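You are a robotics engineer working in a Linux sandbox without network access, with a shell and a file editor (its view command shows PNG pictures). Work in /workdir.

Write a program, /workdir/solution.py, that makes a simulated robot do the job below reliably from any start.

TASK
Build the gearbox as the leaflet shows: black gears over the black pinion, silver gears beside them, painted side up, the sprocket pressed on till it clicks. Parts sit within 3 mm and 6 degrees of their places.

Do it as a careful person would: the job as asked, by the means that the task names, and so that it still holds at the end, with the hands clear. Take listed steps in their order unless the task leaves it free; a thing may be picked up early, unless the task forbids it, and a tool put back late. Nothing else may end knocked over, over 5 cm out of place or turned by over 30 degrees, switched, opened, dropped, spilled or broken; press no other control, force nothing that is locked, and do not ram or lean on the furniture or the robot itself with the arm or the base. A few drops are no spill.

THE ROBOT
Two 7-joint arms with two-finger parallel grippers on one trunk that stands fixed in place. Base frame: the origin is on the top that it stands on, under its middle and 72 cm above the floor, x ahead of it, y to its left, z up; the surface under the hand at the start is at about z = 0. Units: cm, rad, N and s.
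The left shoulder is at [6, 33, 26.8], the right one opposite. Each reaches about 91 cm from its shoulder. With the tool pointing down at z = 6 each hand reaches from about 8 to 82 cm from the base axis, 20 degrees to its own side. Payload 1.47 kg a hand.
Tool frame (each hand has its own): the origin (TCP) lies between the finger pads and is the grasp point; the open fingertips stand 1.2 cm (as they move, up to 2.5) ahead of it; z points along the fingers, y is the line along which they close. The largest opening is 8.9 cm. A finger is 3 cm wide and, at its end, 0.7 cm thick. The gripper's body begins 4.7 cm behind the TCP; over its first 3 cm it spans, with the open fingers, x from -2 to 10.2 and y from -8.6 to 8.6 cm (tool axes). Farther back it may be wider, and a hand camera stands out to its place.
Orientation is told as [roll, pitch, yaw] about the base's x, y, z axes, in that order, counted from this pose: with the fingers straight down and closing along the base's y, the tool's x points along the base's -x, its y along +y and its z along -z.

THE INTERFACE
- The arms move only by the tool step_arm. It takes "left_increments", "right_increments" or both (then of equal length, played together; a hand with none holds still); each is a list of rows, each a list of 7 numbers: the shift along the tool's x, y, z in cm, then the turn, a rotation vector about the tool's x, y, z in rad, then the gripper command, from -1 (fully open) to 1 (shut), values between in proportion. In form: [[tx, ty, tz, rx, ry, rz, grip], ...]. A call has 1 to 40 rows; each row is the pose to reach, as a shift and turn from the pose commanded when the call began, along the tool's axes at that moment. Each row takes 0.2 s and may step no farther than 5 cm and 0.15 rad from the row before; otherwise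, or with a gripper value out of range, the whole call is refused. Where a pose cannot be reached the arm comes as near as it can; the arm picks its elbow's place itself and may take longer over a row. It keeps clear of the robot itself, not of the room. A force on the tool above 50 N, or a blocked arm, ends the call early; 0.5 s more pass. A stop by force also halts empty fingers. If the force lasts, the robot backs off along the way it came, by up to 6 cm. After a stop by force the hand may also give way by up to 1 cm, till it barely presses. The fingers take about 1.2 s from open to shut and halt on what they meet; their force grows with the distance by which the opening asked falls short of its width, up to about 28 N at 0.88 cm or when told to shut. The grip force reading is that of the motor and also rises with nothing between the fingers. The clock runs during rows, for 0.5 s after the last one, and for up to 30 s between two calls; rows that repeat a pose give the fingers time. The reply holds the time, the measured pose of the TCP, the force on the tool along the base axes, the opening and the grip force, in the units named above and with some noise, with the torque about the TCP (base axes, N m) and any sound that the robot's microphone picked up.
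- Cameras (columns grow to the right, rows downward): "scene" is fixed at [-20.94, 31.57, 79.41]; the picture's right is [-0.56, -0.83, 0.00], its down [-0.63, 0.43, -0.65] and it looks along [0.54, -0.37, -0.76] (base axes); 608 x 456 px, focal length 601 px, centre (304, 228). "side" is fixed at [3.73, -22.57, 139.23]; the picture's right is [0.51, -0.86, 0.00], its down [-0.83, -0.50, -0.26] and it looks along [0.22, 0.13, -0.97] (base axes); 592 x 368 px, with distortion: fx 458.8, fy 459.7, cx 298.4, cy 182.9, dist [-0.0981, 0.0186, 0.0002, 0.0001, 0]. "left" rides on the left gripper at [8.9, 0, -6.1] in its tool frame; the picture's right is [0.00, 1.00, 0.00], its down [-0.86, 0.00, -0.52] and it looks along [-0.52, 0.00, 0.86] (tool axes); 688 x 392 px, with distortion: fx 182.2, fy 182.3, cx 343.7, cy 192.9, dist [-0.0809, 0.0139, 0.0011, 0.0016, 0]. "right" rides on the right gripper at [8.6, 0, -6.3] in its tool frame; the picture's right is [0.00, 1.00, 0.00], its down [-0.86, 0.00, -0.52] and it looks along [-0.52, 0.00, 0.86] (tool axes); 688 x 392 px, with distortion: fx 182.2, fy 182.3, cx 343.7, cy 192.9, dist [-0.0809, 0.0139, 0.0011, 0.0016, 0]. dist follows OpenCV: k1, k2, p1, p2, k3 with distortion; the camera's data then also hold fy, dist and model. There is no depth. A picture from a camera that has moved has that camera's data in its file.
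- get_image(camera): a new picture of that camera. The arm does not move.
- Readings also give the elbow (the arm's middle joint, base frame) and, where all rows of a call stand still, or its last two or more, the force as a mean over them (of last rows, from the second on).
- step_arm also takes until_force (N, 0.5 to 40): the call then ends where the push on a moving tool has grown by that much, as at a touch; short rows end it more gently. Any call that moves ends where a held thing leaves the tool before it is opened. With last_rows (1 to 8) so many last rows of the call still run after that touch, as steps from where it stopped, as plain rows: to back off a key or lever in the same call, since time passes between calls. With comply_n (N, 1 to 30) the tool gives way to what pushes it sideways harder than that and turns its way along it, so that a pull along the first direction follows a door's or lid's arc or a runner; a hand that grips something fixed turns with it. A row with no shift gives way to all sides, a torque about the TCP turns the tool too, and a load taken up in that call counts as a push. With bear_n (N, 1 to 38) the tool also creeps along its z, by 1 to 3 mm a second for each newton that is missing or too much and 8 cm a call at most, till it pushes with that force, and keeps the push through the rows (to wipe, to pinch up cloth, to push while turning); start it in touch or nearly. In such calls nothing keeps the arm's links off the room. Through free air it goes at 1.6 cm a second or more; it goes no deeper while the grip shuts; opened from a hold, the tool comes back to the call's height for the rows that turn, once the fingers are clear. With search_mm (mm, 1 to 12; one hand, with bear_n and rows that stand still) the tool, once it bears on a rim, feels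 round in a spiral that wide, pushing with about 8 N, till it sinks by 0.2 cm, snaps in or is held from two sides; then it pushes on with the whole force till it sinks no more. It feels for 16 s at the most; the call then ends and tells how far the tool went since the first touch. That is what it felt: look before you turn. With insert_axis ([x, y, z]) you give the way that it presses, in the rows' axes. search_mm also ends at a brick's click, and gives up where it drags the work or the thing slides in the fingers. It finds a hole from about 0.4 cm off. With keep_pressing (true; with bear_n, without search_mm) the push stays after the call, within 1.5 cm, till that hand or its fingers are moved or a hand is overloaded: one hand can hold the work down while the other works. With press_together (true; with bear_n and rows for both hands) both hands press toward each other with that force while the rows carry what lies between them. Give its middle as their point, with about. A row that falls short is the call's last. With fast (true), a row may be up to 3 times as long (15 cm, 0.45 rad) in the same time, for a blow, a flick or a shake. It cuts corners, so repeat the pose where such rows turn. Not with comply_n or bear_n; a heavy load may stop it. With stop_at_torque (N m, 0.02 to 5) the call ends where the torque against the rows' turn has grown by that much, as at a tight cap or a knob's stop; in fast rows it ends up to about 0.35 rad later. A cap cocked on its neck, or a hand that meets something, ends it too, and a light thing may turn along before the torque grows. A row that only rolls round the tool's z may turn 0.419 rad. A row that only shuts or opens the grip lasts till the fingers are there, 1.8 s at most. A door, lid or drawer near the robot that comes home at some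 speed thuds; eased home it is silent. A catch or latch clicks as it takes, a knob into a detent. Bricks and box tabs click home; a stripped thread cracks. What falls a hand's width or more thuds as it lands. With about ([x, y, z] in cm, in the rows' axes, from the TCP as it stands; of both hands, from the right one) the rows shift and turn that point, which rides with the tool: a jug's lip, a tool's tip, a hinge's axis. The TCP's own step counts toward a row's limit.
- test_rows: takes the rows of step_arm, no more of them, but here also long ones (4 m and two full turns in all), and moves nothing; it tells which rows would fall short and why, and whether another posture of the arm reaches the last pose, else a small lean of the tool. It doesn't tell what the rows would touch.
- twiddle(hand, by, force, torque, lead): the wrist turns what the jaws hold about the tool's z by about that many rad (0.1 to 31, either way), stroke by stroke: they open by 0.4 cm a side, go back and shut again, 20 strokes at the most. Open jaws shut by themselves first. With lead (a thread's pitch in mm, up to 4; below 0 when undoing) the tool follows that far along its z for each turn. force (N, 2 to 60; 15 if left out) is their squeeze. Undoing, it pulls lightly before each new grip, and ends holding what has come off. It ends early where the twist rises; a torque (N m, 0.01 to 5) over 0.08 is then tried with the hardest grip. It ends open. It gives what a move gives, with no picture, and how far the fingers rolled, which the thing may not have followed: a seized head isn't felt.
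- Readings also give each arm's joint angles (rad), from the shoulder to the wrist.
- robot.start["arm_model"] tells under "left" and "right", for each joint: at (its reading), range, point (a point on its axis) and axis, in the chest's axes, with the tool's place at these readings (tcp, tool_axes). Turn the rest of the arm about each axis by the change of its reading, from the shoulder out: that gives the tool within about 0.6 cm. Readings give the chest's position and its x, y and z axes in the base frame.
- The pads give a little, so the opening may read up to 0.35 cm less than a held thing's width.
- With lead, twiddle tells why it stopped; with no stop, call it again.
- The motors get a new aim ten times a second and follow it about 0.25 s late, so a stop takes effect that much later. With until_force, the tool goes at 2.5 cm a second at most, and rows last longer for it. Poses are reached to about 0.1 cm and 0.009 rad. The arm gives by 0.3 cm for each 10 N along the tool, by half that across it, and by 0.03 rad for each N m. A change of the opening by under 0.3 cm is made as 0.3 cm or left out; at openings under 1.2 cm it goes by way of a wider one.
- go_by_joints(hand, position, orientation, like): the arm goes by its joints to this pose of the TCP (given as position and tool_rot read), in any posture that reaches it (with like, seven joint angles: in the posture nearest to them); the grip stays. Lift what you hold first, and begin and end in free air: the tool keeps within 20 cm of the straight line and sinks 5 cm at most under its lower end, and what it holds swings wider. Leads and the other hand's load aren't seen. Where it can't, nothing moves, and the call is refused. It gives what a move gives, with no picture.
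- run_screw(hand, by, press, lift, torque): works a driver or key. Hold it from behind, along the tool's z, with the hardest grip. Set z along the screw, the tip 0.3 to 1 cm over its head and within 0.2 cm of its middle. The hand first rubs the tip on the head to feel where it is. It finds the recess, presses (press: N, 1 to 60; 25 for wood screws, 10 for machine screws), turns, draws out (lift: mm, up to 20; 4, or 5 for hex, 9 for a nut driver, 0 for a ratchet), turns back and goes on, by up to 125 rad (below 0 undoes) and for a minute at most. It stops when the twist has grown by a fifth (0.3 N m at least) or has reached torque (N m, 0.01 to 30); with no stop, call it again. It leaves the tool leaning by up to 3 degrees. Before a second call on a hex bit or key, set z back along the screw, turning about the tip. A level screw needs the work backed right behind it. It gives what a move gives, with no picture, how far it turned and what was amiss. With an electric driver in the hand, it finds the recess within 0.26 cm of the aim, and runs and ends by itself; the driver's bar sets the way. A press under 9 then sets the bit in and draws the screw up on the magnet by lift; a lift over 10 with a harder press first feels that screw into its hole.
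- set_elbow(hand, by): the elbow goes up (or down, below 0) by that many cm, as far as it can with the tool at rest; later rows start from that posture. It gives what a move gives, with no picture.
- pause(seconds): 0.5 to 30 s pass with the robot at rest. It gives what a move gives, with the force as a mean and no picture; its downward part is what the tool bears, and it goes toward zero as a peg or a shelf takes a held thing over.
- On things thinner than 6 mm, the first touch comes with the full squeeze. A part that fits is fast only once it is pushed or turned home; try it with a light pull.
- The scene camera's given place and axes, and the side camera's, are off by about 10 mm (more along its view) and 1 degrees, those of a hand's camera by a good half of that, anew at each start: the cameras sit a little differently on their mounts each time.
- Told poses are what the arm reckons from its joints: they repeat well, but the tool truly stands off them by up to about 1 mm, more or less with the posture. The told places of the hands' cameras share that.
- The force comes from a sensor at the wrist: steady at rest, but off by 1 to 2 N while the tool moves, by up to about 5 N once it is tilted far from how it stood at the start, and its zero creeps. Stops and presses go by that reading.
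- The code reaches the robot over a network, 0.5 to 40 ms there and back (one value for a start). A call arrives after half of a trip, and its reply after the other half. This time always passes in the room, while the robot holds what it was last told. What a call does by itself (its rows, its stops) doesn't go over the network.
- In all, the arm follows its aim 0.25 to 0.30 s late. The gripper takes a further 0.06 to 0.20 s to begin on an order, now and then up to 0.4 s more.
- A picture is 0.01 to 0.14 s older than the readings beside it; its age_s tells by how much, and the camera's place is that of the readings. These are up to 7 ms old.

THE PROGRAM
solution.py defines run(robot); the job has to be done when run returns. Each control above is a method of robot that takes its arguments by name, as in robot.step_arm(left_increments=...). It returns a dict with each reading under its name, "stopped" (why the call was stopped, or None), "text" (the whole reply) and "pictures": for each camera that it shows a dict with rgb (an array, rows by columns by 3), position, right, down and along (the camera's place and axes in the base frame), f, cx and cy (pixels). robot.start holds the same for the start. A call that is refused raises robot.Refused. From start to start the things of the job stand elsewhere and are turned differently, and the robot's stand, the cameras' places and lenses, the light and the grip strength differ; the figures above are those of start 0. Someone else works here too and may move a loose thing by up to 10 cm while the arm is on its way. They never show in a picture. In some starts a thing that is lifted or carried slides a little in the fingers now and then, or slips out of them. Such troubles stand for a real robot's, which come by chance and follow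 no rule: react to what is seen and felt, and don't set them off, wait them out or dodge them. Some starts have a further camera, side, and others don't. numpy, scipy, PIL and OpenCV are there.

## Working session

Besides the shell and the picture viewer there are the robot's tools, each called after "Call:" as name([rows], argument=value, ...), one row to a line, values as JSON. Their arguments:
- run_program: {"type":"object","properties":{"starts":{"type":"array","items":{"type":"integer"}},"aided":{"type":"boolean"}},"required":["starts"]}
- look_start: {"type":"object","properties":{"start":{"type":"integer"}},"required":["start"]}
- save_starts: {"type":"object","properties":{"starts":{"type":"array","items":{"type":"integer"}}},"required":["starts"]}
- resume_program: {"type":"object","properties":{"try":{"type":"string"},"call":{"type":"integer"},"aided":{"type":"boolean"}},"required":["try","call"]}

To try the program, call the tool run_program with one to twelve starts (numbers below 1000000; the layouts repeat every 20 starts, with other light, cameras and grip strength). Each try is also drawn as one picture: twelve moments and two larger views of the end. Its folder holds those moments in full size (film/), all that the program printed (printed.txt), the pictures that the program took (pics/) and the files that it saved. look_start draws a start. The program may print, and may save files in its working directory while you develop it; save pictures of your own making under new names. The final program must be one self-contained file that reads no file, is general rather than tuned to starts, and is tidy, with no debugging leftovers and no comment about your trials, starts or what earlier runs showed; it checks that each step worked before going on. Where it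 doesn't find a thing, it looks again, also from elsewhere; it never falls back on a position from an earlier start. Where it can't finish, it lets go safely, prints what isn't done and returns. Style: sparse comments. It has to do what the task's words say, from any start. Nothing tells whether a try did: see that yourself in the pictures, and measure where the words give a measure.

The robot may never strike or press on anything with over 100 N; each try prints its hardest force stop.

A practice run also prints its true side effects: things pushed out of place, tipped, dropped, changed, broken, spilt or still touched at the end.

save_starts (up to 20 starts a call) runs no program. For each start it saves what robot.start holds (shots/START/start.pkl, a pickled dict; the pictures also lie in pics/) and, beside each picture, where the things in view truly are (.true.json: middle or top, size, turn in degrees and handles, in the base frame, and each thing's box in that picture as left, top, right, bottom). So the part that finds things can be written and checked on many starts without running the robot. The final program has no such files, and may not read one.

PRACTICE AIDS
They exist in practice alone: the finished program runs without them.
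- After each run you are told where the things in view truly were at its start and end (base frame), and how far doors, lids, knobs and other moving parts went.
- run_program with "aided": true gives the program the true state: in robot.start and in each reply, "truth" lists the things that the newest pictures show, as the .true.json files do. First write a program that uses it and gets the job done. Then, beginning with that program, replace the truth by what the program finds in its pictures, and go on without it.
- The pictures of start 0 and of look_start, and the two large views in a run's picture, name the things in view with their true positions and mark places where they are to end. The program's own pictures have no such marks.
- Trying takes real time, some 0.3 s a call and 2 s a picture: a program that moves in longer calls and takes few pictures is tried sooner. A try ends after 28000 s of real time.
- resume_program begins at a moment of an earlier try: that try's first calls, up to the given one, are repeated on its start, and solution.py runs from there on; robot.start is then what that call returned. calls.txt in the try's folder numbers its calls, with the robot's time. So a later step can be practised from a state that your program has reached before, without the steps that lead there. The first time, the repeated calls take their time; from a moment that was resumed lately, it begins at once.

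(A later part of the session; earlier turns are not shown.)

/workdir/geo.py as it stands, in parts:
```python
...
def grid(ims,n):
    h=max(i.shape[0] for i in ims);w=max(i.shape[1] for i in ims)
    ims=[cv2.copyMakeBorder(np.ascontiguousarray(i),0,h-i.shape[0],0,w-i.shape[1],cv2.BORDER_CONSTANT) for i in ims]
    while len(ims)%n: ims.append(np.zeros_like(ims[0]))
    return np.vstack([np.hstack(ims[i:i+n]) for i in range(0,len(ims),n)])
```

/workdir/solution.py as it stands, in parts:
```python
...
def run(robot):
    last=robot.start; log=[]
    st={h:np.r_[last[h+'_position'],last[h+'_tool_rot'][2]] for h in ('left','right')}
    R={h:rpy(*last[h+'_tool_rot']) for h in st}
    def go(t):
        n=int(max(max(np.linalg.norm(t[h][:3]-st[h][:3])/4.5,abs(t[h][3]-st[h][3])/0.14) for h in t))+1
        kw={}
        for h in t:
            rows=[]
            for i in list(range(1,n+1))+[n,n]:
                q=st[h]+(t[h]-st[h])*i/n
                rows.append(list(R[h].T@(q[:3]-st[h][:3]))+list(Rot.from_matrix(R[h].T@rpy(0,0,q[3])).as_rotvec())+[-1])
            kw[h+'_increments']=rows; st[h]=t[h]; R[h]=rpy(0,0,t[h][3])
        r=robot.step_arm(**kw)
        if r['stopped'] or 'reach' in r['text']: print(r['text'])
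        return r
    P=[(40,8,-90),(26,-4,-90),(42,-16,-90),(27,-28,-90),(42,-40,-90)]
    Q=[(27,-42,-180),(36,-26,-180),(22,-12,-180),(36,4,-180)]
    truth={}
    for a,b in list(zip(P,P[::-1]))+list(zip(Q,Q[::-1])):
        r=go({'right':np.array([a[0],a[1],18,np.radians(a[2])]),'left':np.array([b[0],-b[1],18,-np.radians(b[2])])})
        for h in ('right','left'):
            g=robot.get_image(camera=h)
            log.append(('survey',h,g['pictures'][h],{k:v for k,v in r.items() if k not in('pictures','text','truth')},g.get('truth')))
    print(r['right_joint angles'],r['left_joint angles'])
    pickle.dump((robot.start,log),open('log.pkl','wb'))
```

Call:
run_program(starts=[20,21], aided=true)

```text
start 20: the program ran to its end; ended at 20 s after 27 calls; force stops 0; side effects: none; picture: runs/019_start20/film.png
truly, at the start (base frame, cm): pinion shaft middle [44.0, 0.0, 6.6], turned -90.0 degrees; plain shaft middle [44.0, -6.0, 7.3], turned -90.0 degrees; red ringed silver gear middle [16.5, 20.1, 0.7], turned -167.0 degrees; yellow ringed silver gear middle [33.5, 10.5, 2.2], turned -90.0 degrees; yellow ringed black gear middle [27.6, 13.0, 2.2], turned 110.0 degrees; blue ringed silver gear middle [36.4, 18.4, 2.2], turned 47.0 degrees; blue ringed black gear middle [33.6, -34.7, 2.2], turned -85.0 degrees; green ringed silver gear middle [36.5, -24.2, 2.2], turned 25.0 degrees; green ringed black gear middle [45.4, 16.5, 2.2], turned -76.0 degrees; bronze spacer middle [50.2, 23.3, 1.9], turned -117.0 degrees; dowel pin middle [24.0, -22.8, 3.0], turned -90.0 degrees; ball bearing middle [49.1, -28.0, 2.0], turned 12.0 degrees; bronze spacer middle [18.6, 11.6, 0.4], turned 45.0 degrees; dowel pin middle [24.0, -27.0, 3.0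], turned -90.0 degrees; ball bearing middle [20.3, -25.6, 1.4], turned 82.0 degrees; shift drum middle [44.0, -12.5, 6.8], turned -90.0 degrees
truly, at the end (base frame, cm): pinion shaft middle [44.0, 0.0, 6.6], turned -90.0 degrees; plain shaft middle [44.0, -6.0, 7.3], turned -90.0 degrees; red ringed silver gear middle [16.5, 20.1, 0.7], turned -167.0 degrees; yellow ringed silver gear middle [33.5, 10.5, 2.2], turned -90.0 degrees; yellow ringed black gear middle [27.6, 13.0, 2.2], turned 110.0 degrees; blue ringed silver gear middle [36.4, 18.4, 2.2], turned 47.0 degrees; blue ringed black gear middle [33.6, -34.7, 2.2], turned -85.0 degrees; green ringed silver gear middle [36.5, -24.2, 2.2], turned 25.0 degrees; green ringed black gear middle [45.4, 16.5, 2.2], turned -76.0 degrees; bronze spacer middle [50.2, 23.3, 1.9], turned -117.0 degrees; dowel pin middle [24.0, -22.8, 3.0], turned -90.0 degrees; ball bearing middle [49.1, -28.0, 2.0], turned 12.0 degrees; bronze spacer middle [18.6, 11.6, 0.4], turned 45.0 degrees; dowel pin middle [24.0, -27.0, 3.0], turned -90.0 degrees; ball bearing middle [20.3, -25.6, 1.4], turned 82.0 degrees; shift drum middle [44.0, -12.5, 6.8], turned -90.0 degrees
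[0.983, 0.075, -0.096, 2.096, 0.01, 0.972, 0.883] [0.408, -1.14, -0.703, 2.822, -0.639, 1.389, 0.197]

start 21: the program ran to its end; ended at 22 s after 27 calls; force stops 0; side effects: none; picture: runs/019_start21/film.png
truly, at the start (base frame, cm): pinion shaft middle [44.0, 5.0, 6.6], turned -90.0 degrees; plain shaft middle [44.0, -1.0, 7.3], turned -90.0 degrees; red ringed silver gear middle [22.7, 21.0, 2.2], turned 2.0 degrees; yellow ringed silver gear middle [33.5, 15.5, 2.2], turned -90.0 degrees; yellow ringed black gear middle [24.7, 15.0, 2.2], turned -90.0 degrees; blue ringed silver gear middle [37.0, 28.1, 2.2], turned -25.0 degrees; blue ringed black gear middle [32.5, -25.6, 2.2], turned -90.0 degrees; green ringed silver gear middle [41.0, -12.6, 2.2], turned -101.0 degrees; green ringed black gear middle [48.5, 17.5, 2.2], turned 21.0 degrees; bronze spacer middle [16.8, 21.4, 0.4], turned -28.0 degrees; dowel pin middle [24.0, -17.8, 3.0], turned -90.0 degrees; ball bearing middle [23.2, -37.3, 2.0], turned 118.0 degrees; bronze spacer middle [47.9, 11.2, 1.9], turned -90.0 degrees; dowel pin middle [24.0, -22.0, 3.0], turned -90.0 degrees; ball bearing middle [50.7, -21.6, 2.0], turned -10.0 degrees; shift drum middle [44.0, -7.5, 6.8], turned -90.0 degrees
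truly, at the end (base frame, cm): pinion shaft middle [44.0, 5.0, 6.6], turned -90.0 degrees; plain shaft middle [44.0, -1.0, 7.3], turned -90.0 degrees; red ringed silver gear middle [22.7, 21.0, 2.2], turned 2.0 degrees; yellow ringed silver gear middle [33.5, 15.5, 2.2], turned -90.0 degrees; yellow ringed black gear middle [24.7, 15.0, 2.2], turned -90.0 degrees; blue ringed silver gear middle [37.0, 28.1, 2.2], turned -25.0 degrees; blue ringed black gear middle [32.5, -25.6, 2.2], turned -90.0 degrees; green ringed silver gear middle [41.0, -12.6, 2.2], turned -101.0 degrees; green ringed black gear middle [48.5, 17.5, 2.2], turned 21.0 degrees; bronze spacer middle [16.8, 21.4, 0.4], turned -28.0 degrees; dowel pin middle [24.0, -17.8, 3.0], turned -90.0 degrees; ball bearing middle [23.2, -37.3, 2.0], turned 118.0 degrees; bronze spacer middle [47.9, 11.2, 1.9], turned -90.0 degrees; dowel pin middle [24.0, -22.0, 3.0], turned -90.0 degrees; ball bearing middle [50.7, -21.6, 2.0], turned -10.0 degrees; shift drum middle [44.0, -7.5, 6.8], turned -90.0 degrees
[0.614, 0.077, 0.281, 2.098, -0.021, 0.97, 0.908] [0.463, -1.182, -0.735, 2.819, -0.677, 1.426, 0.243]
```

```bash
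cd /workdir; ls runs | tail -3
```

```text
018_start0
019_start20
019_start21
```

```bash
cd /workdir && python3 -c "
from geo import *
s,L=pickle.load(open('runs/019_start21/log.pkl','rb'))
ims=[cv2.resize(p['rgb'][:,:,::-1],None,fx=0.7,fy=0.7,interpolation=cv2.INTER_AREA) for t,c,p,r,T in L if c=='right']
cv2.imwrite('tmp/a.png',grid(ims,3))
print([len(T) for t,c,p,r,T in L]); print({k:v for k,v in L[0][2].items() if k!='rgb'}); print(L[0][4][0])"
```

```text
[16, 16, 16, 16, 16, 16, 16, 16, 16, 16, 16, 16, 16, 16, 16, 16, 16, 16]
{'position': array([39.85, 16.61, 24.31]), 'right': array([ 1.    ,  0.0038, -0.0044]), 'down': array([ 0.0055, -0.8559,  0.5172]), 'along': array([-0.0019, -0.5172, -0.8559]), 'f': 182.2, 'cx': 343.7, 'cy': 192.9, 'fy': 182.3, 'dist': array([-0.0809,  0.0139,  0.0011,  0.0016,  0.    ]), 'model': 'radial', 'age_s': 0.021}
{'name': 'pinion shaft', 'centre': [44.0, 5.0, 6.6], 'size': [2.4, 2.4, 9.4], 'yaw': -90.0, 'tilt': 0, 'foot_top_z': [1.9, 11.3]}
```

View /workdir/tmp/a.png

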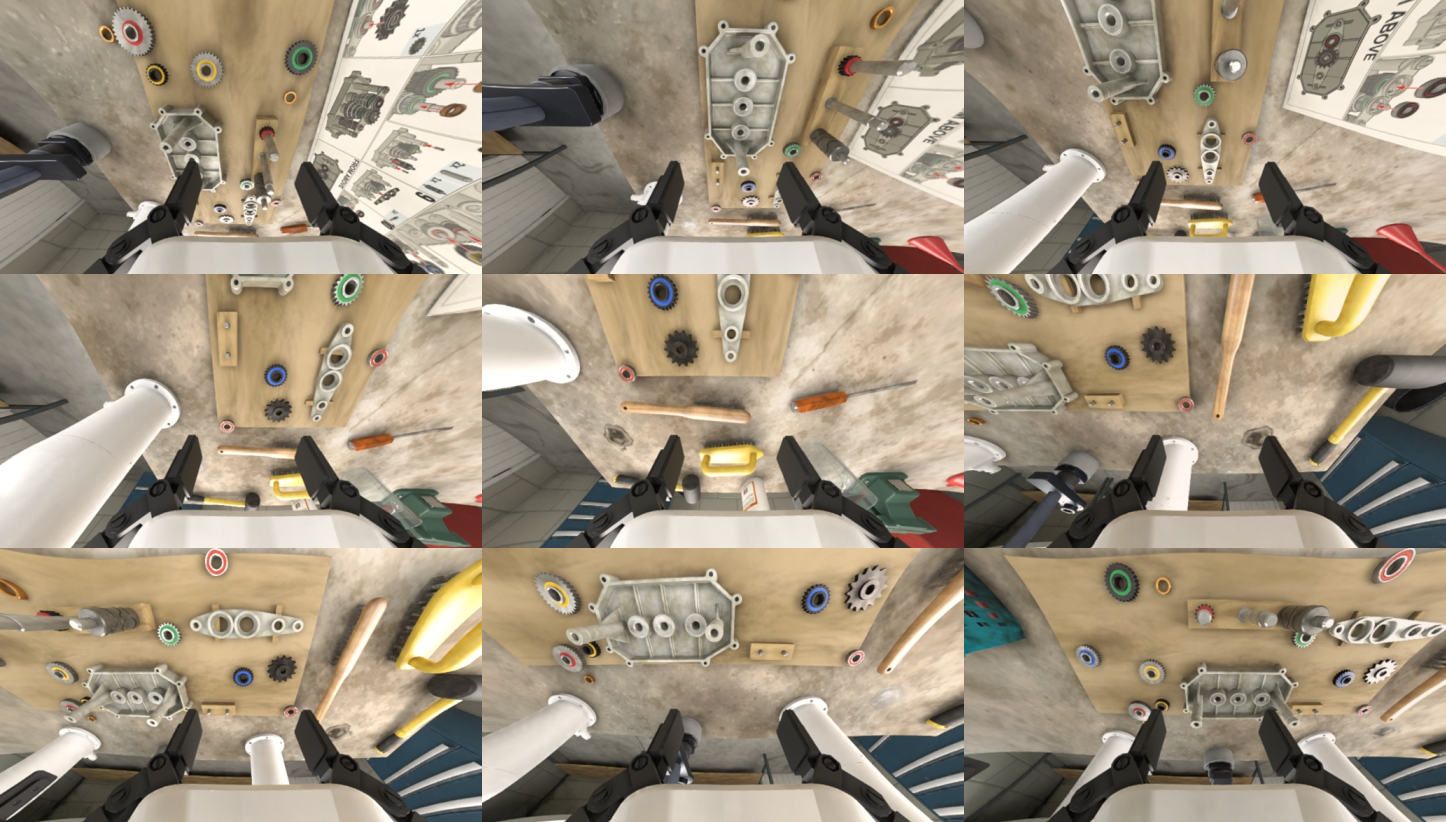

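```bash
cd /workdir && sed -i 's/(27,-28,-90)/(30,-28,-90)/; s/(27,-42,-180)/(31,-42,-180)/; /joint angles/d' solution.py
```

```text
(no output)
```

Call:
run_program(starts=[22,23,24,25,26,27,28,29,30])

```text
start 22: the program ran to its end; ended at 21 s after 27 calls; force stops 0; side effects: none; picture: runs/020_start22/film.png
truly, at the start (base frame, cm): pinion shaft middle [44.0, 5.0, 6.6], turned -90.0 degrees; plain shaft middle [44.0, -1.0, 7.3], turned -90.0 degrees; red ringed silver gear middle [25.5, 24.2, 2.2], turned -65.0 degrees; yellow ringed silver gear middle [36.1, 17.2, 2.2], turned -67.0 degrees; yellow ringed black gear middle [21.3, 17.2, 2.2], turned 113.0 degrees; blue ringed silver gear middle [33.5, 27.1, 2.2], turned 31.0 degrees; blue ringed black gear middle [32.5, -25.6, 2.2], turned -90.0 degrees; green ringed silver gear middle [29.4, -17.6, 2.2], turned -45.0 degrees; green ringed black gear middle [51.9, 21.7, 2.2], turned -116.0 degrees; bronze spacer middle [43.1, 23.5, 1.9], turned -13.0 degrees; dowel pin middle [24.0, -17.8, 3.0], turned -90.0 degrees; ball bearing middle [23.5, -37.3, 2.0], turned 97.0 degrees; bronze spacer middle [51.6, 10.9, 1.9], turned 165.0 degrees; dowel pin middle [24.0, -22.0, 3.0], turned -90.0 degrees; ball bearing middle [19.9, -31.3, 1.2], turned -81.0 degrees; shift drum middle [44.0, -7.5, 6.8], turned -90.0 degrees
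truly, at the end (base frame, cm): pinion shaft middle [44.0, 5.0, 6.6], turned -90.0 degrees; plain shaft middle [44.0, -1.0, 7.3], turned -90.0 degrees; red ringed silver gear middle [25.5, 24.2, 2.2], turned -65.0 degrees; yellow ringed silver gear middle [36.1, 17.2, 2.2], turned -67.0 degrees; yellow ringed black gear middle [21.3, 17.2, 2.2], turned 113.0 degrees; blue ringed silver gear middle [33.5, 27.1, 2.2], turned 31.0 degrees; blue ringed black gear middle [32.5, -25.6, 2.2], turned -90.0 degrees; green ringed silver gear middle [29.4, -17.6, 2.2], turned -45.0 degrees; green ringed black gear middle [51.9, 21.7, 2.2], turned -116.0 degrees; bronze spacer middle [43.1, 23.5, 1.9], turned -13.0 degrees; dowel pin middle [24.0, -17.8, 3.0], turned -90.0 degrees; ball bearing middle [23.5, -37.3, 2.0], turned 97.0 degrees; bronze spacer middle [51.6, 10.9, 1.9], turned 165.0 degrees; dowel pin middle [24.0, -22.0, 3.0], turned -90.0 degrees; ball bearing middle [19.9, -31.3, 1.2], turned -81.0 degrees; shift drum middle [44.0, -7.5, 6.8], turned -90.0 degrees

start 23: the program ran to its end; ended at 21 s after 27 calls; force stops 0; side effects: none; picture: runs/020_start23/film.png
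truly, at the start (base frame, cm): pinion shaft middle [44.0, 5.0, 6.6], turned -90.0 degrees; plain shaft middle [44.0, -1.0, 7.3], turned -90.0 degrees; red ringed silver gear middle [23.1, 26.4, 2.2], turned -178.0 degrees; yellow ringed silver gear middle [35.1, 15.3, 2.2], turned -171.0 degrees; yellow ringed black gear middle [19.2, 19.1, 0.7], turned -23.0 degrees; blue ringed silver gear middle [32.1, 22.6, 2.2], turned 125.0 degrees; blue ringed black gear middle [32.5, -25.6, 2.2], turned -90.0 degrees; green ringed silver gear middle [32.0, -18.5, 2.2], turned -90.0 degrees; green ringed black gear middle [42.7, 21.0, 2.2], turned -90.0 degrees; bronze spacer middle [50.5, 10.8, 1.9], turned -8.0 degrees; dowel pin middle [24.0, -17.8, 3.0], turned -90.0 degrees; ball bearing middle [48.3, -22.0, 2.0], turned 40.0 degrees; bronze spacer middle [50.0, 27.5, 1.9], turned 107.0 degrees; dowel pin middle [24.0, -22.0, 3.0], turned -90.0 degrees; ball bearing middle [24.3, -35.7, 2.0], turned 91.0 degrees; shift drum middle [44.0, -7.5, 6.8], turned -90.0 degrees
truly, at the end (base frame, cm): pinion shaft middle [44.0, 5.0, 6.6], turned -90.0 degrees; plain shaft middle [44.0, -1.0, 7.3], turned -90.0 degrees; red ringed silver gear middle [23.1, 26.4, 2.2], turned -178.0 degrees; yellow ringed silver gear middle [35.1, 15.3, 2.2], turned -171.0 degrees; yellow ringed black gear middle [19.2, 19.1, 0.7], turned -23.0 degrees; blue ringed silver gear middle [32.1, 22.6, 2.2], turned 125.0 degrees; blue ringed black gear middle [32.5, -25.6, 2.2], turned -90.0 degrees; green ringed silver gear middle [32.0, -18.5, 2.2], turned -90.0 degrees; green ringed black gear middle [42.7, 21.0, 2.2], turned -90.0 degrees; bronze spacer middle [50.5, 10.8, 1.9], turned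 -8.0 degrees; dowel pin middle [24.0, -17.8, 3.0], turned -90.0 degrees; ball bearing middle [48.3, -22.0, 2.0], turned 40.0 degrees; bronze spacer middle [50.0, 27.5, 1.9], turned 107.0 degrees; dowel pin middle [24.0, -22.0, 3.0], turned -90.0 degrees; ball bearing middle [24.3, -35.7, 2.0], turned 91.0 degrees; shift drum middle [44.0, -7.5, 6.8], turned -90.0 degrees

start 24: the program ran to its end; ended at 13 s after 27 calls; force stops 0; side effects: none; picture: runs/020_start24/film.png
truly, at the start (base frame, cm): pinion shaft middle [44.0, 10.0, 6.6], turned -90.0 degrees; plain shaft middle [44.0, 4.0, 7.3], turned -90.0 degrees; red ringed silver gear middle [17.9, 29.4, 0.7], turned 29.0 degrees; yellow ringed silver gear middle [29.5, 20.8, 2.2], turned -100.0 degrees; yellow ringed black gear middle [20.2, 21.2, 1.6], turned -83.0 degrees; blue ringed silver gear middle [33.6, 28.2, 2.2], turned -139.0 degrees; blue ringed black gear middle [32.5, -20.6, 2.2], turned -90.0 degrees; green ringed silver gear middle [34.1, -12.7, 2.2], turned 154.0 degrees; green ringed black gear middle [42.7, 22.6, 2.2], turned -11.0 degrees; bronze spacer middle [53.7, 29.2, 0.4], turned -147.0 degrees; dowel pin middle [24.0, -12.8, 3.0], turned -90.0 degrees; ball bearing middle [27.7, -26.7, 2.0], turned 65.0 degrees; bronze spacer middle [27.3, 30.6, 1.9], turned 41.0 degrees; dowel pin middle [24.0, -17.0, 3.0], turned -90.0 degrees; ball bearing middle [20.2, -30.7, 1.3], turned -64.0 degrees; shift drum middle [44.0, -2.5, 6.8], turned -90.0 degrees
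truly, at the end (base frame, cm): pinion shaft middle [44.0, 10.0, 6.6], turned -90.0 degrees; plain shaft middle [44.0, 4.0, 7.3], turned -90.0 degrees; red ringed silver gear middle [17.9, 29.4, 0.7], turned 29.0 degrees; yellow ringed silver gear middle [29.5, 20.8, 2.2], turned -100.0 degrees; yellow ringed black gear middle [20.2, 21.2, 1.6], turned -83.0 degrees; blue ringed silver gear middle [33.6, 28.2, 2.2], turned -139.0 degrees; blue ringed black gear middle [32.5, -20.6, 2.2], turned -90.0 degrees; green ringed silver gear middle [34.1, -12.7, 2.2], turned 154.0 degrees; green ringed black gear middle [42.7, 22.6, 2.2], turned -11.0 degrees; bronze spacer middle [53.7, 29.2, 0.4], turned -147.0 degrees; dowel pin middle [24.0, -12.8, 3.0], turned -90.0 degrees; ball bearing middle [27.7, -26.7, 2.0], turned 65.0 degrees; bronze spacer middle [27.3, 30.6, 1.9], turned 41.0 degrees; dowel pin middle [24.0, -17.0, 3.0], turned -90.0 degrees; ball bearing middle [20.2, -30.7, 1.3], turned -64.0 degrees; shift drum middle [44.0, -2.5, 6.8], turned -90.0 degrees
: [0.0, 0.0, -1.405]
right_contact_force: [0.1, -0.3, -0.3]
right_wrist_torque: [0.04, 0.02, 0.0]
right_opening: 8.88
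right_finger_force: 0.0
right_joint angles: [0.389, -0.597, 0.213, 2.656, 0.134, 1.075, -1.234]
right_elbow: [-5.71, -36.61, 53.9]
left joints allow a turn about the tool's z of: [6.283, 0.0]
right joints allow a turn about the tool's z of: [5.061, -3.142]
chest position: [-0.01, 0.01, 26.79]
chest axes: [[1.0, 0.0, 0.0], [0.0, 1.0, 0.0], [0.0, 0.0, 1.0]]
time_s: 12.6
left_position: [38.02, 32.38, 22.6]
left_tool_rot: [0.002, 0.014, 1.194]
left_contact_force: [0.1, 0.2, -0.3]
left_wrist_torque: [-0.04, 0.03, -0.01]
left_opening: 8.88
left_finger_force: 0.1
left_joint angles: [-2.128, -2.014, 0.651, 2.334, 1.239, 2.539, 3.065]
left_elbow: [23.61, 10.69, 17.98]
left hand out of reach, approached as far as the arm can: row 1 (row 1: joint 2, 7 at its end (1 is at the shoulder); short by 3.8 cm and 0.0 rad)
right_position: [27.71, -18.98, 19.74]
right_tool_rot: [0.002, 0.002, -1.407]
right_contact_force: [0.1, 0.1, -0.2]
right_wrist_torque: [-0.02, 0.02, 0.0]
right_opening: 8.88
right_finger_force: 0.0
right_joint angles: [0.391, -0.761, 0.164, 2.756, 0.126, 1.141, -1.278]
right_elbow: [-9.5, -38.5, 51.6]
left joints allow a turn about the tool's z of: [6.283, 0.0]
right joints allow a turn about the tool's z of: [5.061, -3.142]
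chest position: [-0.01, 0.01, 26.79]
chest axes: [[1.0, 0.0, 0.0], [0.0, 1.0, 0.0], [0.0, 0.0, 1.0]]
time_s: 13.4
left_position: [38.38, 32.38, 22.65]
left_tool_rot: [0.007, 0.016, 1.185]
left_contact_force: [0.5, 0.1, 0.2]
left_wrist_torque: [0.0, 0.07, 0.0]
left_opening: 8.88
left_finger_force: 0.0
left_joint angles: [-2.147, -2.018, 0.644, 2.316, 1.248, 2.553, 3.056]
left_elbow: [23.99, 11.01, 17.9]
left hand out of reach, approached as far as the arm can: row 1 (row 1: joint 2, 7 at its end (1 is at the shoulder); short by 3.0 cm and 0.0 rad)
right_position: [24.17, -16.83, 19.71]
right_tool_rot: [0.004, -0.004, -1.407]
right_contact_force: [0.2, -0.3, 0.2]
right_wrist_torque: [0.04, 0.03, 0.0]
right_opening: 8.88
right_finger_force: 0.1
right_joint angles: [0.461, -0.845, 0.241, 2.789, 0.188, 1.187, -1.183]
right_elbow: [-11.11, -40.11, 50.1]
left joints allow a turn about the tool's z of: [6.283, 0.0]
right joints allow a turn about the tool's z of: [4.887, -3.316]
the left upper arm leant on something, up to 28 N
chest position: [-0.01, 0.01, 26.79]
chest axes: [[1.0, 0.0, 0.0], [0.0, 1.0, 0.0], [0.0, 0.0, 1.0]]

start 25: the program ran to its end; ended at 20 s after 27 calls; force stops 0; side effects: none; picture: runs/020_start25/film.png
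truly, at the start (base frame, cm): pinion shaft middle [44.0, 0.0, 6.6], turned -90.0 degrees; plain shaft middle [44.0, -6.0, 7.3], turned -90.0 degrees; red ringed silver gear middle [25.3, 19.4, 2.2], turned 31.0 degrees; yellow ringed silver gear middle [35.0, 11.5, 2.2], turned -155.0 degrees; yellow ringed black gear middle [18.1, 4.0, 0.7], turned -174.0 degrees; blue ringed silver gear middle [35.9, 21.8, 2.2], turned 163.0 degrees; blue ringed black gear middle [33.5, -32.4, 2.2], turned 76.0 degrees; green ringed silver gear middle [32.0, -23.5, 2.2], turned -90.0 degrees; green ringed black gear middle [43.9, 13.3, 2.2], turned -45.0 degrees; bronze spacer middle [49.8, 14.9, 1.9], turned -100.0 degrees; dowel pin middle [24.0, -22.8, 3.0], turned -90.0 degrees; ball bearing middle [48.5, -25.9, 2.0], turned -1.0 degrees; bronze spacer middle [50.4, -1.4, 1.9], turned -156.0 degrees; dowel pin middle [24.0, -27.0, 3.0], turned -90.0 degrees; ball bearing middle [23.6, -32.6, 2.0], turned 104.0 degrees; shift drum middle [44.0, -12.5, 6.8], turned -90.0 degrees
truly, at the end (base frame, cm): pinion shaft middle [44.0, 0.0, 6.6], turned -90.0 degrees; plain shaft middle [44.0, -6.0, 7.3], turned -90.0 degrees; red ringed silver gear middle [25.3, 19.4, 2.2], turned 31.0 degrees; yellow ringed silver gear middle [35.0, 11.5, 2.2], turned -155.0 degrees; yellow ringed black gear middle [18.1, 4.0, 0.7], turned -174.0 degrees; blue ringed silver gear middle [35.9, 21.8, 2.2], turned 163.0 degrees; blue ringed black gear middle [33.5, -32.4, 2.2], turned 76.0 degrees; green ringed silver gear middle [32.0, -23.5, 2.2], turned -90.0 degrees; green ringed black gear middle [43.9, 13.3, 2.2], turned -45.0 degrees; bronze spacer middle [49.8, 14.9, 1.9], turned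 -100.0 degrees; dowel pin middle [24.0, -22.8, 3.0], turned -90.0 degrees; ball bearing middle [48.5, -25.9, 2.0], turned -1.0 degrees; bronze spacer middle [50.4, -1.4, 1.9], turned -156.0 degrees; dowel pin middle [24.0, -27.0, 3.0], turned -90.0 degrees; ball bearing middle [23.6, -32.6, 2.0], turned 104.0 degrees; shift drum middle [44.0, -12.5, 6.8], turned -90.0 degrees

start 26: the program ran to its end; ended at 21 s after 27 calls; force stops 0; side effects: none; picture: runs/020_start26/film.png
truly, at the start (base frame, cm): pinion shaft middle [44.0, -5.0, 6.6], turned -90.0 degrees; plain shaft middle [44.0, -11.0, 7.3], turned -90.0 degrees; red ringed silver gear middle [16.9, 17.8, 0.7], turned 20.0 degrees; yellow ringed silver gear middle [32.0, 7.3, 2.2], turned 165.0 degrees; yellow ringed black gear middle [21.3, 7.8, 2.2], turned 25.0 degrees; blue ringed silver gear middle [32.2, 18.1, 2.2], turned 27.0 degrees; blue ringed black gear middle [35.7, -36.2, 2.2], turned -137.0 degrees; green ringed silver gear middle [30.2, -29.6, 2.2], turned 97.0 degrees; green ringed black gear middle [46.0, 11.7, 2.2], turned 46.0 degrees; bronze spacer middle [50.0, 2.7, 1.9], turned 167.0 degrees; dowel pin middle [24.0, -27.8, 3.0], turned -90.0 degrees; ball bearing middle [21.2, -38.9, 2.0], turned -94.0 degrees; bronze spacer middle [49.4, -17.5, 1.9], turned 81.0 degrees; dowel pin middle [24.0, -32.0, 3.0], turned -90.0 degrees; ball bearing middle [40.0, -22.4, 2.0], turned -24.0 degrees; shift drum middle [44.0, -17.5, 6.8], turned -90.0 degrees
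truly, at the end (base frame, cm): pinion shaft middle [44.0, -5.0, 6.6], turned -90.0 degrees; plain shaft middle [44.0, -11.0, 7.3], turned -90.0 degrees; red ringed silver gear middle [16.9, 17.8, 0.7], turned 20.0 degrees; yellow ringed silver gear middle [32.0, 7.3, 2.2], turned 165.0 degrees; yellow ringed black gear middle [21.3, 7.8, 2.2], turned 25.0 degrees; blue ringed silver gear middle [32.2, 18.1, 2.2], turned 27.0 degrees; blue ringed black gear middle [35.7, -36.2, 2.2], turned -137.0 degrees; green ringed silver gear middle [30.2, -29.6, 2.2], turned 97.0 degrees; green ringed black gear middle [46.0, 11.7, 2.2], turned 46.0 degrees; bronze spacer middle [50.0, 2.7, 1.9], turned 167.0 degrees; dowel pin middle [24.0, -27.8, 3.0], turned -90.0 degrees; ball bearing middle [21.2, -38.9, 2.0], turned -94.0 degrees; bronze spacer middle [49.4, -17.5, 1.9], turned 81.0 degrees; dowel pin middle [24.0, -32.0, 3.0], turned -90.0 degrees; ball bearing middle [40.0, -22.4, 2.0], turned -24.0 degrees; shift drum middle [44.0, -17.5, 6.8], turned -90.0 degrees

start 27: the program ran to its end; ended at 13 s after 27 calls; force stops 0; side effects: gb case is still touched; picture: runs/020_start27/film.png
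truly, at the start (base frame, cm): pinion shaft middle [44.0, 15.0, 6.6], turned -90.0 degrees; plain shaft middle [44.0, 9.0, 7.3], turned -90.0 degrees; red ringed silver gear middle [16.4, 42.9, 0.7], turned -38.0 degrees; yellow ringed silver gear middle [35.0, 29.9, 2.2], turned -87.0 degrees; yellow ringed black gear middle [24.7, 25.0, 2.2], turned -90.0 degrees; blue ringed silver gear middle [34.1, 37.7, 2.2], turned 56.0 degrees; blue ringed black gear middle [28.4, -17.1, 2.2], turned -89.0 degrees; green ringed silver gear middle [29.6, -8.2, 2.2], turned -36.0 degrees; green ringed black gear middle [42.3, 32.8, 2.2], turned -54.0 degrees; bronze spacer middle [39.7, 15.3, 1.9], turned -59.0 degrees; dowel pin middle [24.0, -7.8, 3.0], turned -90.0 degrees; ball bearing middle [40.7, -3.2, 2.0], turned -149.0 degrees; bronze spacer middle [50.2, 31.8, 1.9], turned -103.0 degrees; dowel pin middle [24.0, -12.0, 3.0], turned -90.0 degrees; ball bearing middle [20.2, -24.7, 1.4], turned -77.0 degrees; shift drum middle [44.0, 2.5, 6.8], turned -90.0 degrees
truly, at the end (base frame, cm): pinion shaft middle [44.0, 15.0, 6.6], turned -90.0 degrees; plain shaft middle [44.0, 9.0, 7.3], turned -90.0 degrees; red ringed silver gear middle [16.4, 42.9, 0.7], turned -38.0 degrees; yellow ringed silver gear middle [35.0, 29.9, 2.2], turned -87.0 degrees; yellow ringed black gear middle [24.7, 25.0, 2.2], turned -90.0 degrees; blue ringed silver gear middle [34.1, 37.7, 2.2], turned 56.0 degrees; blue ringed black gear middle [28.4, -17.1, 2.2], turned -89.0 degrees; green ringed silver gear middle [29.6, -8.2, 2.2], turned -36.0 degrees; green ringed black gear middle [42.3, 32.8, 2.2], turned -54.0 degrees; bronze spacer middle [39.7, 15.3, 1.9], turned -59.0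 degrees; dowel pin middle [24.0, -7.8, 3.0], turned -90.0 degrees; ball bearing middle [40.7, -3.2, 2.0], turned -149.0 degrees; bronze spacer middle [50.2, 31.8, 1.9], turned -103.0 degrees; dowel pin middle [24.0, -12.0, 3.0], turned -90.0 degrees; ball bearing middle [20.2, -24.7, 1.4], turned -77.0 degrees; shift drum middle [44.0, 2.5, 6.8], turned -90.0 degrees
_finger_force: 0.0
right_joint angles: [0.534, -0.281, -0.082, 2.321, -0.026, 1.103, -1.463]
right_elbow: [3.59, -34.89, 56.4]
left joints allow a turn about the tool's z of: [0.0, 0.0]
right joints allow a turn about the tool's z of: [4.712, -1.745]
chest position: [0.01, -0.01, 26.81]
chest axes: [[1.0, 0.0, 0.0], [0.0, 1.0, 0.0], [0.0, 0.0, 1.0]]
stops so far: 1
time_s: 11.9
left_position: [46.59, 37.18, 22.32]
left_tool_rot: [0.002, -0.016, 1.079]
left_contact_force: [0.0, -0.2, 0.3]
left_wrist_torque: [0.02, 0.0, -0.01]
left_opening: 8.88
left_finger_force: 0.1
left_joint angles: [-2.402, -2.019, 0.637, 2.117, 1.557, 2.56, 3.063]
left_elbow: [28.99, 16.28, 17.89]
left hand out of reach, approached as far as the arm can: row 1 (row 1: joint 2, 7 at its end (1 is at the shoulder); short by 2.0 cm and 0.0 rad)
right_position: [22.39, -21.07, 23.08]
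right_tool_rot: [-0.002, 0.0, -1.209]
right_contact_force: [-0.4, 0.0, 0.4]
right_wrist_torque: [0.0, -0.05, 0.0]
right_opening: 8.88
right_finger_force: 0.0
right_joint angles: [0.602, -1.028, 0.019, 2.784, 0.017, 1.388, -1.323]
right_elbow: [-12.5, -45.58, 46.39]
left joints allow a turn about the tool's z of: [6.109, 0.0]
right joints allow a turn about the tool's z of: [4.189, -3.142]
the left upper arm leant on something, up to 25 N
chest position: [0.01, -0.01, 26.81]
chest axes: [[1.0, 0.0, 0.0002], [0.0, 1.0, 0.0001], [-0.0002, -0.0001, 1.0]]
stops so far: 1
time_s: 12.7
left_position: [46.58, 37.18, 22.27]
left_tool_rot: [0.003, -0.012, 1.079]
left_contact_force: [0.2, -0.1, 0.0]
left_wrist_torque: [0.02, 0.02, -0.01]
left_opening: 8.88
left_finger_force: 0.0
left_joint angles: [-2.402, -2.019, 0.639, 2.117, 1.557, 2.562, 3.063]
left_elbow: [28.99, 16.28, 17.89]
left hand out of reach, approached as far as the arm can: row 1 (row 1: joint 2, 7 at its end (1 is at the shoulder); short by 3.3 cm and 0.0 rad)
right_position: [18.41, -19.6, 23.13]
right_tool_rot: [0.0, -0.003, -1.209]
right_contact_force: [-0.3, -0.3, -0.3]
right_wrist_torque: [0.06, -0.04, 0.0]
right_opening: 8.88
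right_finger_force: 0.0
right_joint angles: [0.667, -1.136, 0.113, 2.813, 0.099, 1.463, -1.229]
right_elbow: [-13.49, -47.6, 43.9]
left joints allow a turn about the tool's z of: [6.109, 0.0]
right joints allow a turn about the tool's z of: [2.618, -3.491]
the left upper arm leant on something, up to 18 N
chest position: [0.01, -0.01, 26.81]
chest axes: [[1.0, 0.0, 0.0001], [0.0, 1.0, 0.0], [-0.0001, 0.0, 1.0]]
stops so far: 1

start 28: the program ran to its end; ended at 21 s after 27 calls; force stops 0; side effects: none; picture: runs/020_start28/film.png
truly, at the start (base frame, cm): pinion shaft middle [39.0, 10.0, 6.6], turned -90.0 degrees; plain shaft middle [39.0, 4.0, 7.3], turned -90.0 degrees; red ringed silver gear middle [20.3, 27.0, 2.2], turned -150.0 degrees; yellow ringed silver gear middle [28.5, 20.5, 2.2], turned -90.0 degrees; yellow ringed black gear middle [11.5, 21.6, 0.7], turned 129.0 degrees; blue ringed silver gear middle [33.6, 34.4, 2.2], turned -3.0 degrees; blue ringed black gear middle [29.8, -21.2, 2.2], turned 147.0 degrees; green ringed silver gear middle [28.9, -12.7, 2.2], turned -145.0 degrees; green ringed black gear middle [40.8, 25.2, 2.2], turned 169.0 degrees; bronze spacer middle [41.8, 32.8, 1.9], turned 24.0 degrees; dowel pin middle [19.0, -12.8, 3.0], turned -90.0 degrees; ball bearing middle [15.3, -23.4, 1.4], turned 122.0 degrees; bronze spacer middle [49.6, 16.9, 0.4], turned -164.0 degrees; dowel pin middle [19.0, -17.0, 3.0], turned -90.0 degrees; ball bearing middle [33.9, -6.4, 2.0], turned -99.0 degrees; shift drum middle [39.0, -2.5, 6.8], turned -90.0 degrees
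truly, at the end (base frame, cm): pinion shaft middle [39.0, 10.0, 6.6], turned -90.0 degrees; plain shaft middle [39.0, 4.0, 7.3], turned -90.0 degrees; red ringed silver gear middle [20.3, 27.0, 2.2], turned -150.0 degrees; yellow ringed silver gear middle [28.5, 20.5, 2.2], turned -90.0 degrees; yellow ringed black gear middle [11.5, 21.6, 0.7], turned 129.0 degrees; blue ringed silver gear middle [33.6, 34.4, 2.2], turned -3.0 degrees; blue ringed black gear middle [29.8, -21.2, 2.2], turned 147.0 degrees; green ringed silver gear middle [28.9, -12.7, 2.2], turned -145.0 degrees; green ringed black gear middle [40.8, 25.2, 2.2], turned 169.0 degrees; bronze spacer middle [41.8, 32.8, 1.9], turned 24.0 degrees; dowel pin middle [19.0, -12.8, 3.0], turned -90.0 degrees; ball bearing middle [15.3, -23.4, 1.4], turned 122.0 degrees; bronze spacer middle [49.6, 16.9, 0.4], turned -164.0 degrees; dowel pin middle [19.0, -17.0, 3.0], turned -90.0 degrees; ball bearing middle [33.9, -6.4, 2.0], turned -99.0 degrees; shift drum middle [39.0, -2.5, 6.8], turned -90.0 degrees

start 29: the program ran to its end; ended at 21 s after 27 calls; force stops 0; side effects: none; picture: runs/020_start29/film.png
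truly, at the start (base frame, cm): pinion shaft middle [44.0, -5.0, 6.6], turned -90.0 degrees; plain shaft middle [44.0, -11.0, 7.3], turned -90.0 degrees; red ringed silver gear middle [17.3, 19.8, 0.7], turned 134.0 degrees; yellow ringed silver gear middle [31.7, 8.1, 2.2], turned 79.0 degrees; yellow ringed black gear middle [15.5, 0.4, 0.7], turned -17.0 degrees; blue ringed silver gear middle [34.5, 14.5, 2.2], turned -90.0 degrees; blue ringed black gear middle [36.4, -35.6, 2.2], turned 124.0 degrees; green ringed silver gear middle [32.0, -28.5, 2.2], turned -90.0 degrees; green ringed black gear middle [41.2, 10.3, 2.2], turned -157.0 degrees; bronze spacer middle [21.5, 11.5, 1.9], turned 152.0 degrees; dowel pin middle [24.0, -27.8, 3.0], turned -90.0 degrees; ball bearing middle [49.1, -29.2, 2.0], turned -177.0 degrees; bronze spacer middle [47.7, 17.3, 1.9], turned 27.0 degrees; dowel pin middle [24.0, -32.0, 3.0], turned -90.0 degrees; ball bearing middle [23.6, -36.4, 2.0], turned 94.0 degrees; shift drum middle [44.0, -17.5, 6.8], turned -90.0 degrees
truly, at the end (base frame, cm): pinion shaft middle [44.0, -5.0, 6.6], turned -90.0 degrees; plain shaft middle [44.0, -11.0, 7.3], turned -90.0 degrees; red ringed silver gear middle [17.3, 19.8, 0.7], turned 134.0 degrees; yellow ringed silver gear middle [31.7, 8.1, 2.2], turned 79.0 degrees; yellow ringed black gear middle [15.5, 0.4, 0.7], turned -17.0 degrees; blue ringed silver gear middle [34.5, 14.5, 2.2], turned -90.0 degrees; blue ringed black gear middle [36.4, -35.6, 2.2], turned 124.0 degrees; green ringed silver gear middle [32.0, -28.5, 2.2], turned -90.0 degrees; green ringed black gear middle [41.2, 10.3, 2.2], turned -157.0 degrees; bronze spacer middle [21.5, 11.5, 1.9], turned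 152.0 degrees; ball bearing middle [49.1, -29.2, 2.0], turned -177.0 degrees; bronze spacer middle [47.7, 17.3, 1.9], turned 27.0 degrees; dowel pin middle [24.0, -32.0, 3.0], turned -90.0 degrees; ball bearing middle [23.6, -36.4, 2.0], turned 94.0 degrees; shift drum middle [44.0, -17.5, 6.8], turned -90.0 degrees; bearing plate middle [42.5, -36.0, 2.8], turned -90.0 degrees

start 30: the program ran to its end; ended at 21 s after 27 calls; force stops 0; side effects: none; picture: runs/020_start30/film.png
truly, at the start (base frame, cm): pinion shaft middle [44.0, -5.0, 6.6], turned -90.0 degrees; plain shaft middle [44.0, -11.0, 7.3], turned -90.0 degrees; red ringed silver gear middle [15.2, 17.8, 0.7], turned 80.0 degrees; yellow ringed silver gear middle [31.2, 7.8, 2.2], turned 47.0 degrees; yellow ringed black gear middle [15.5, 9.5, 0.7], turned -45.0 degrees; blue ringed silver gear middle [32.6, 18.6, 2.2], turned 119.0 degrees; blue ringed black gear middle [30.2, -36.2, 2.2], turned 129.0 degrees; green ringed silver gear middle [33.8, -29.6, 2.2], turned 135.0 degrees; green ringed black gear middle [42.7, 11.0, 2.2], turned -90.0 degrees; bronze spacer middle [41.8, 16.5, 1.9], turned 5.0 degrees; dowel pin middle [24.0, -27.8, 3.0], turned -90.0 degrees; ball bearing middle [24.2, -35.7, 2.0], turned 71.0 degrees; bronze spacer middle [50.9, -3.1, 1.9], turned 139.0 degrees; dowel pin middle [24.0, -32.0, 3.0], turned -90.0 degrees; ball bearing middle [20.2, -29.3, 1.4], turned 91.0 degrees; shift drum middle [44.0, -17.5, 6.8], turned -90.0 degrees
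truly, at the end (base frame, cm): pinion shaft middle [44.0, -5.0, 6.6], turned -90.0 degrees; plain shaft middle [44.0, -11.0, 7.3], turned -90.0 degrees; red ringed silver gear middle [15.2, 17.8, 0.7], turned 80.0 degrees; yellow ringed silver gear middle [31.2, 7.8, 2.2], turned 47.0 degrees; yellow ringed black gear middle [15.5, 9.5, 0.7], turned -45.0 degrees; blue ringed silver gear middle [32.6, 18.6, 2.2], turned 119.0 degrees; blue ringed black gear middle [30.2, -36.2, 2.2], turned 129.0 degrees; green ringed silver gear middle [33.8, -29.6, 2.2], turned 135.0 degrees; green ringed black gear middle [42.7, 11.0, 2.2], turned -90.0 degrees; bronze spacer middle [41.8, 16.5, 1.9], turned 5.0 degrees; dowel pin middle [24.0, -27.8, 3.0], turned -90.0 degrees; ball bearing middle [24.2, -35.7, 2.0], turned 71.0 degrees; bronze spacer middle [50.9, -3.1, 1.9], turned 139.0 degrees; dowel pin middle [24.0, -32.0, 3.0], turned -90.0 degrees; ball bearing middle [20.2, -29.3, 1.4], turned 91.0 degrees; shift drum middle [44.0, -17.5, 6.8], turned -90.0 degrees
```

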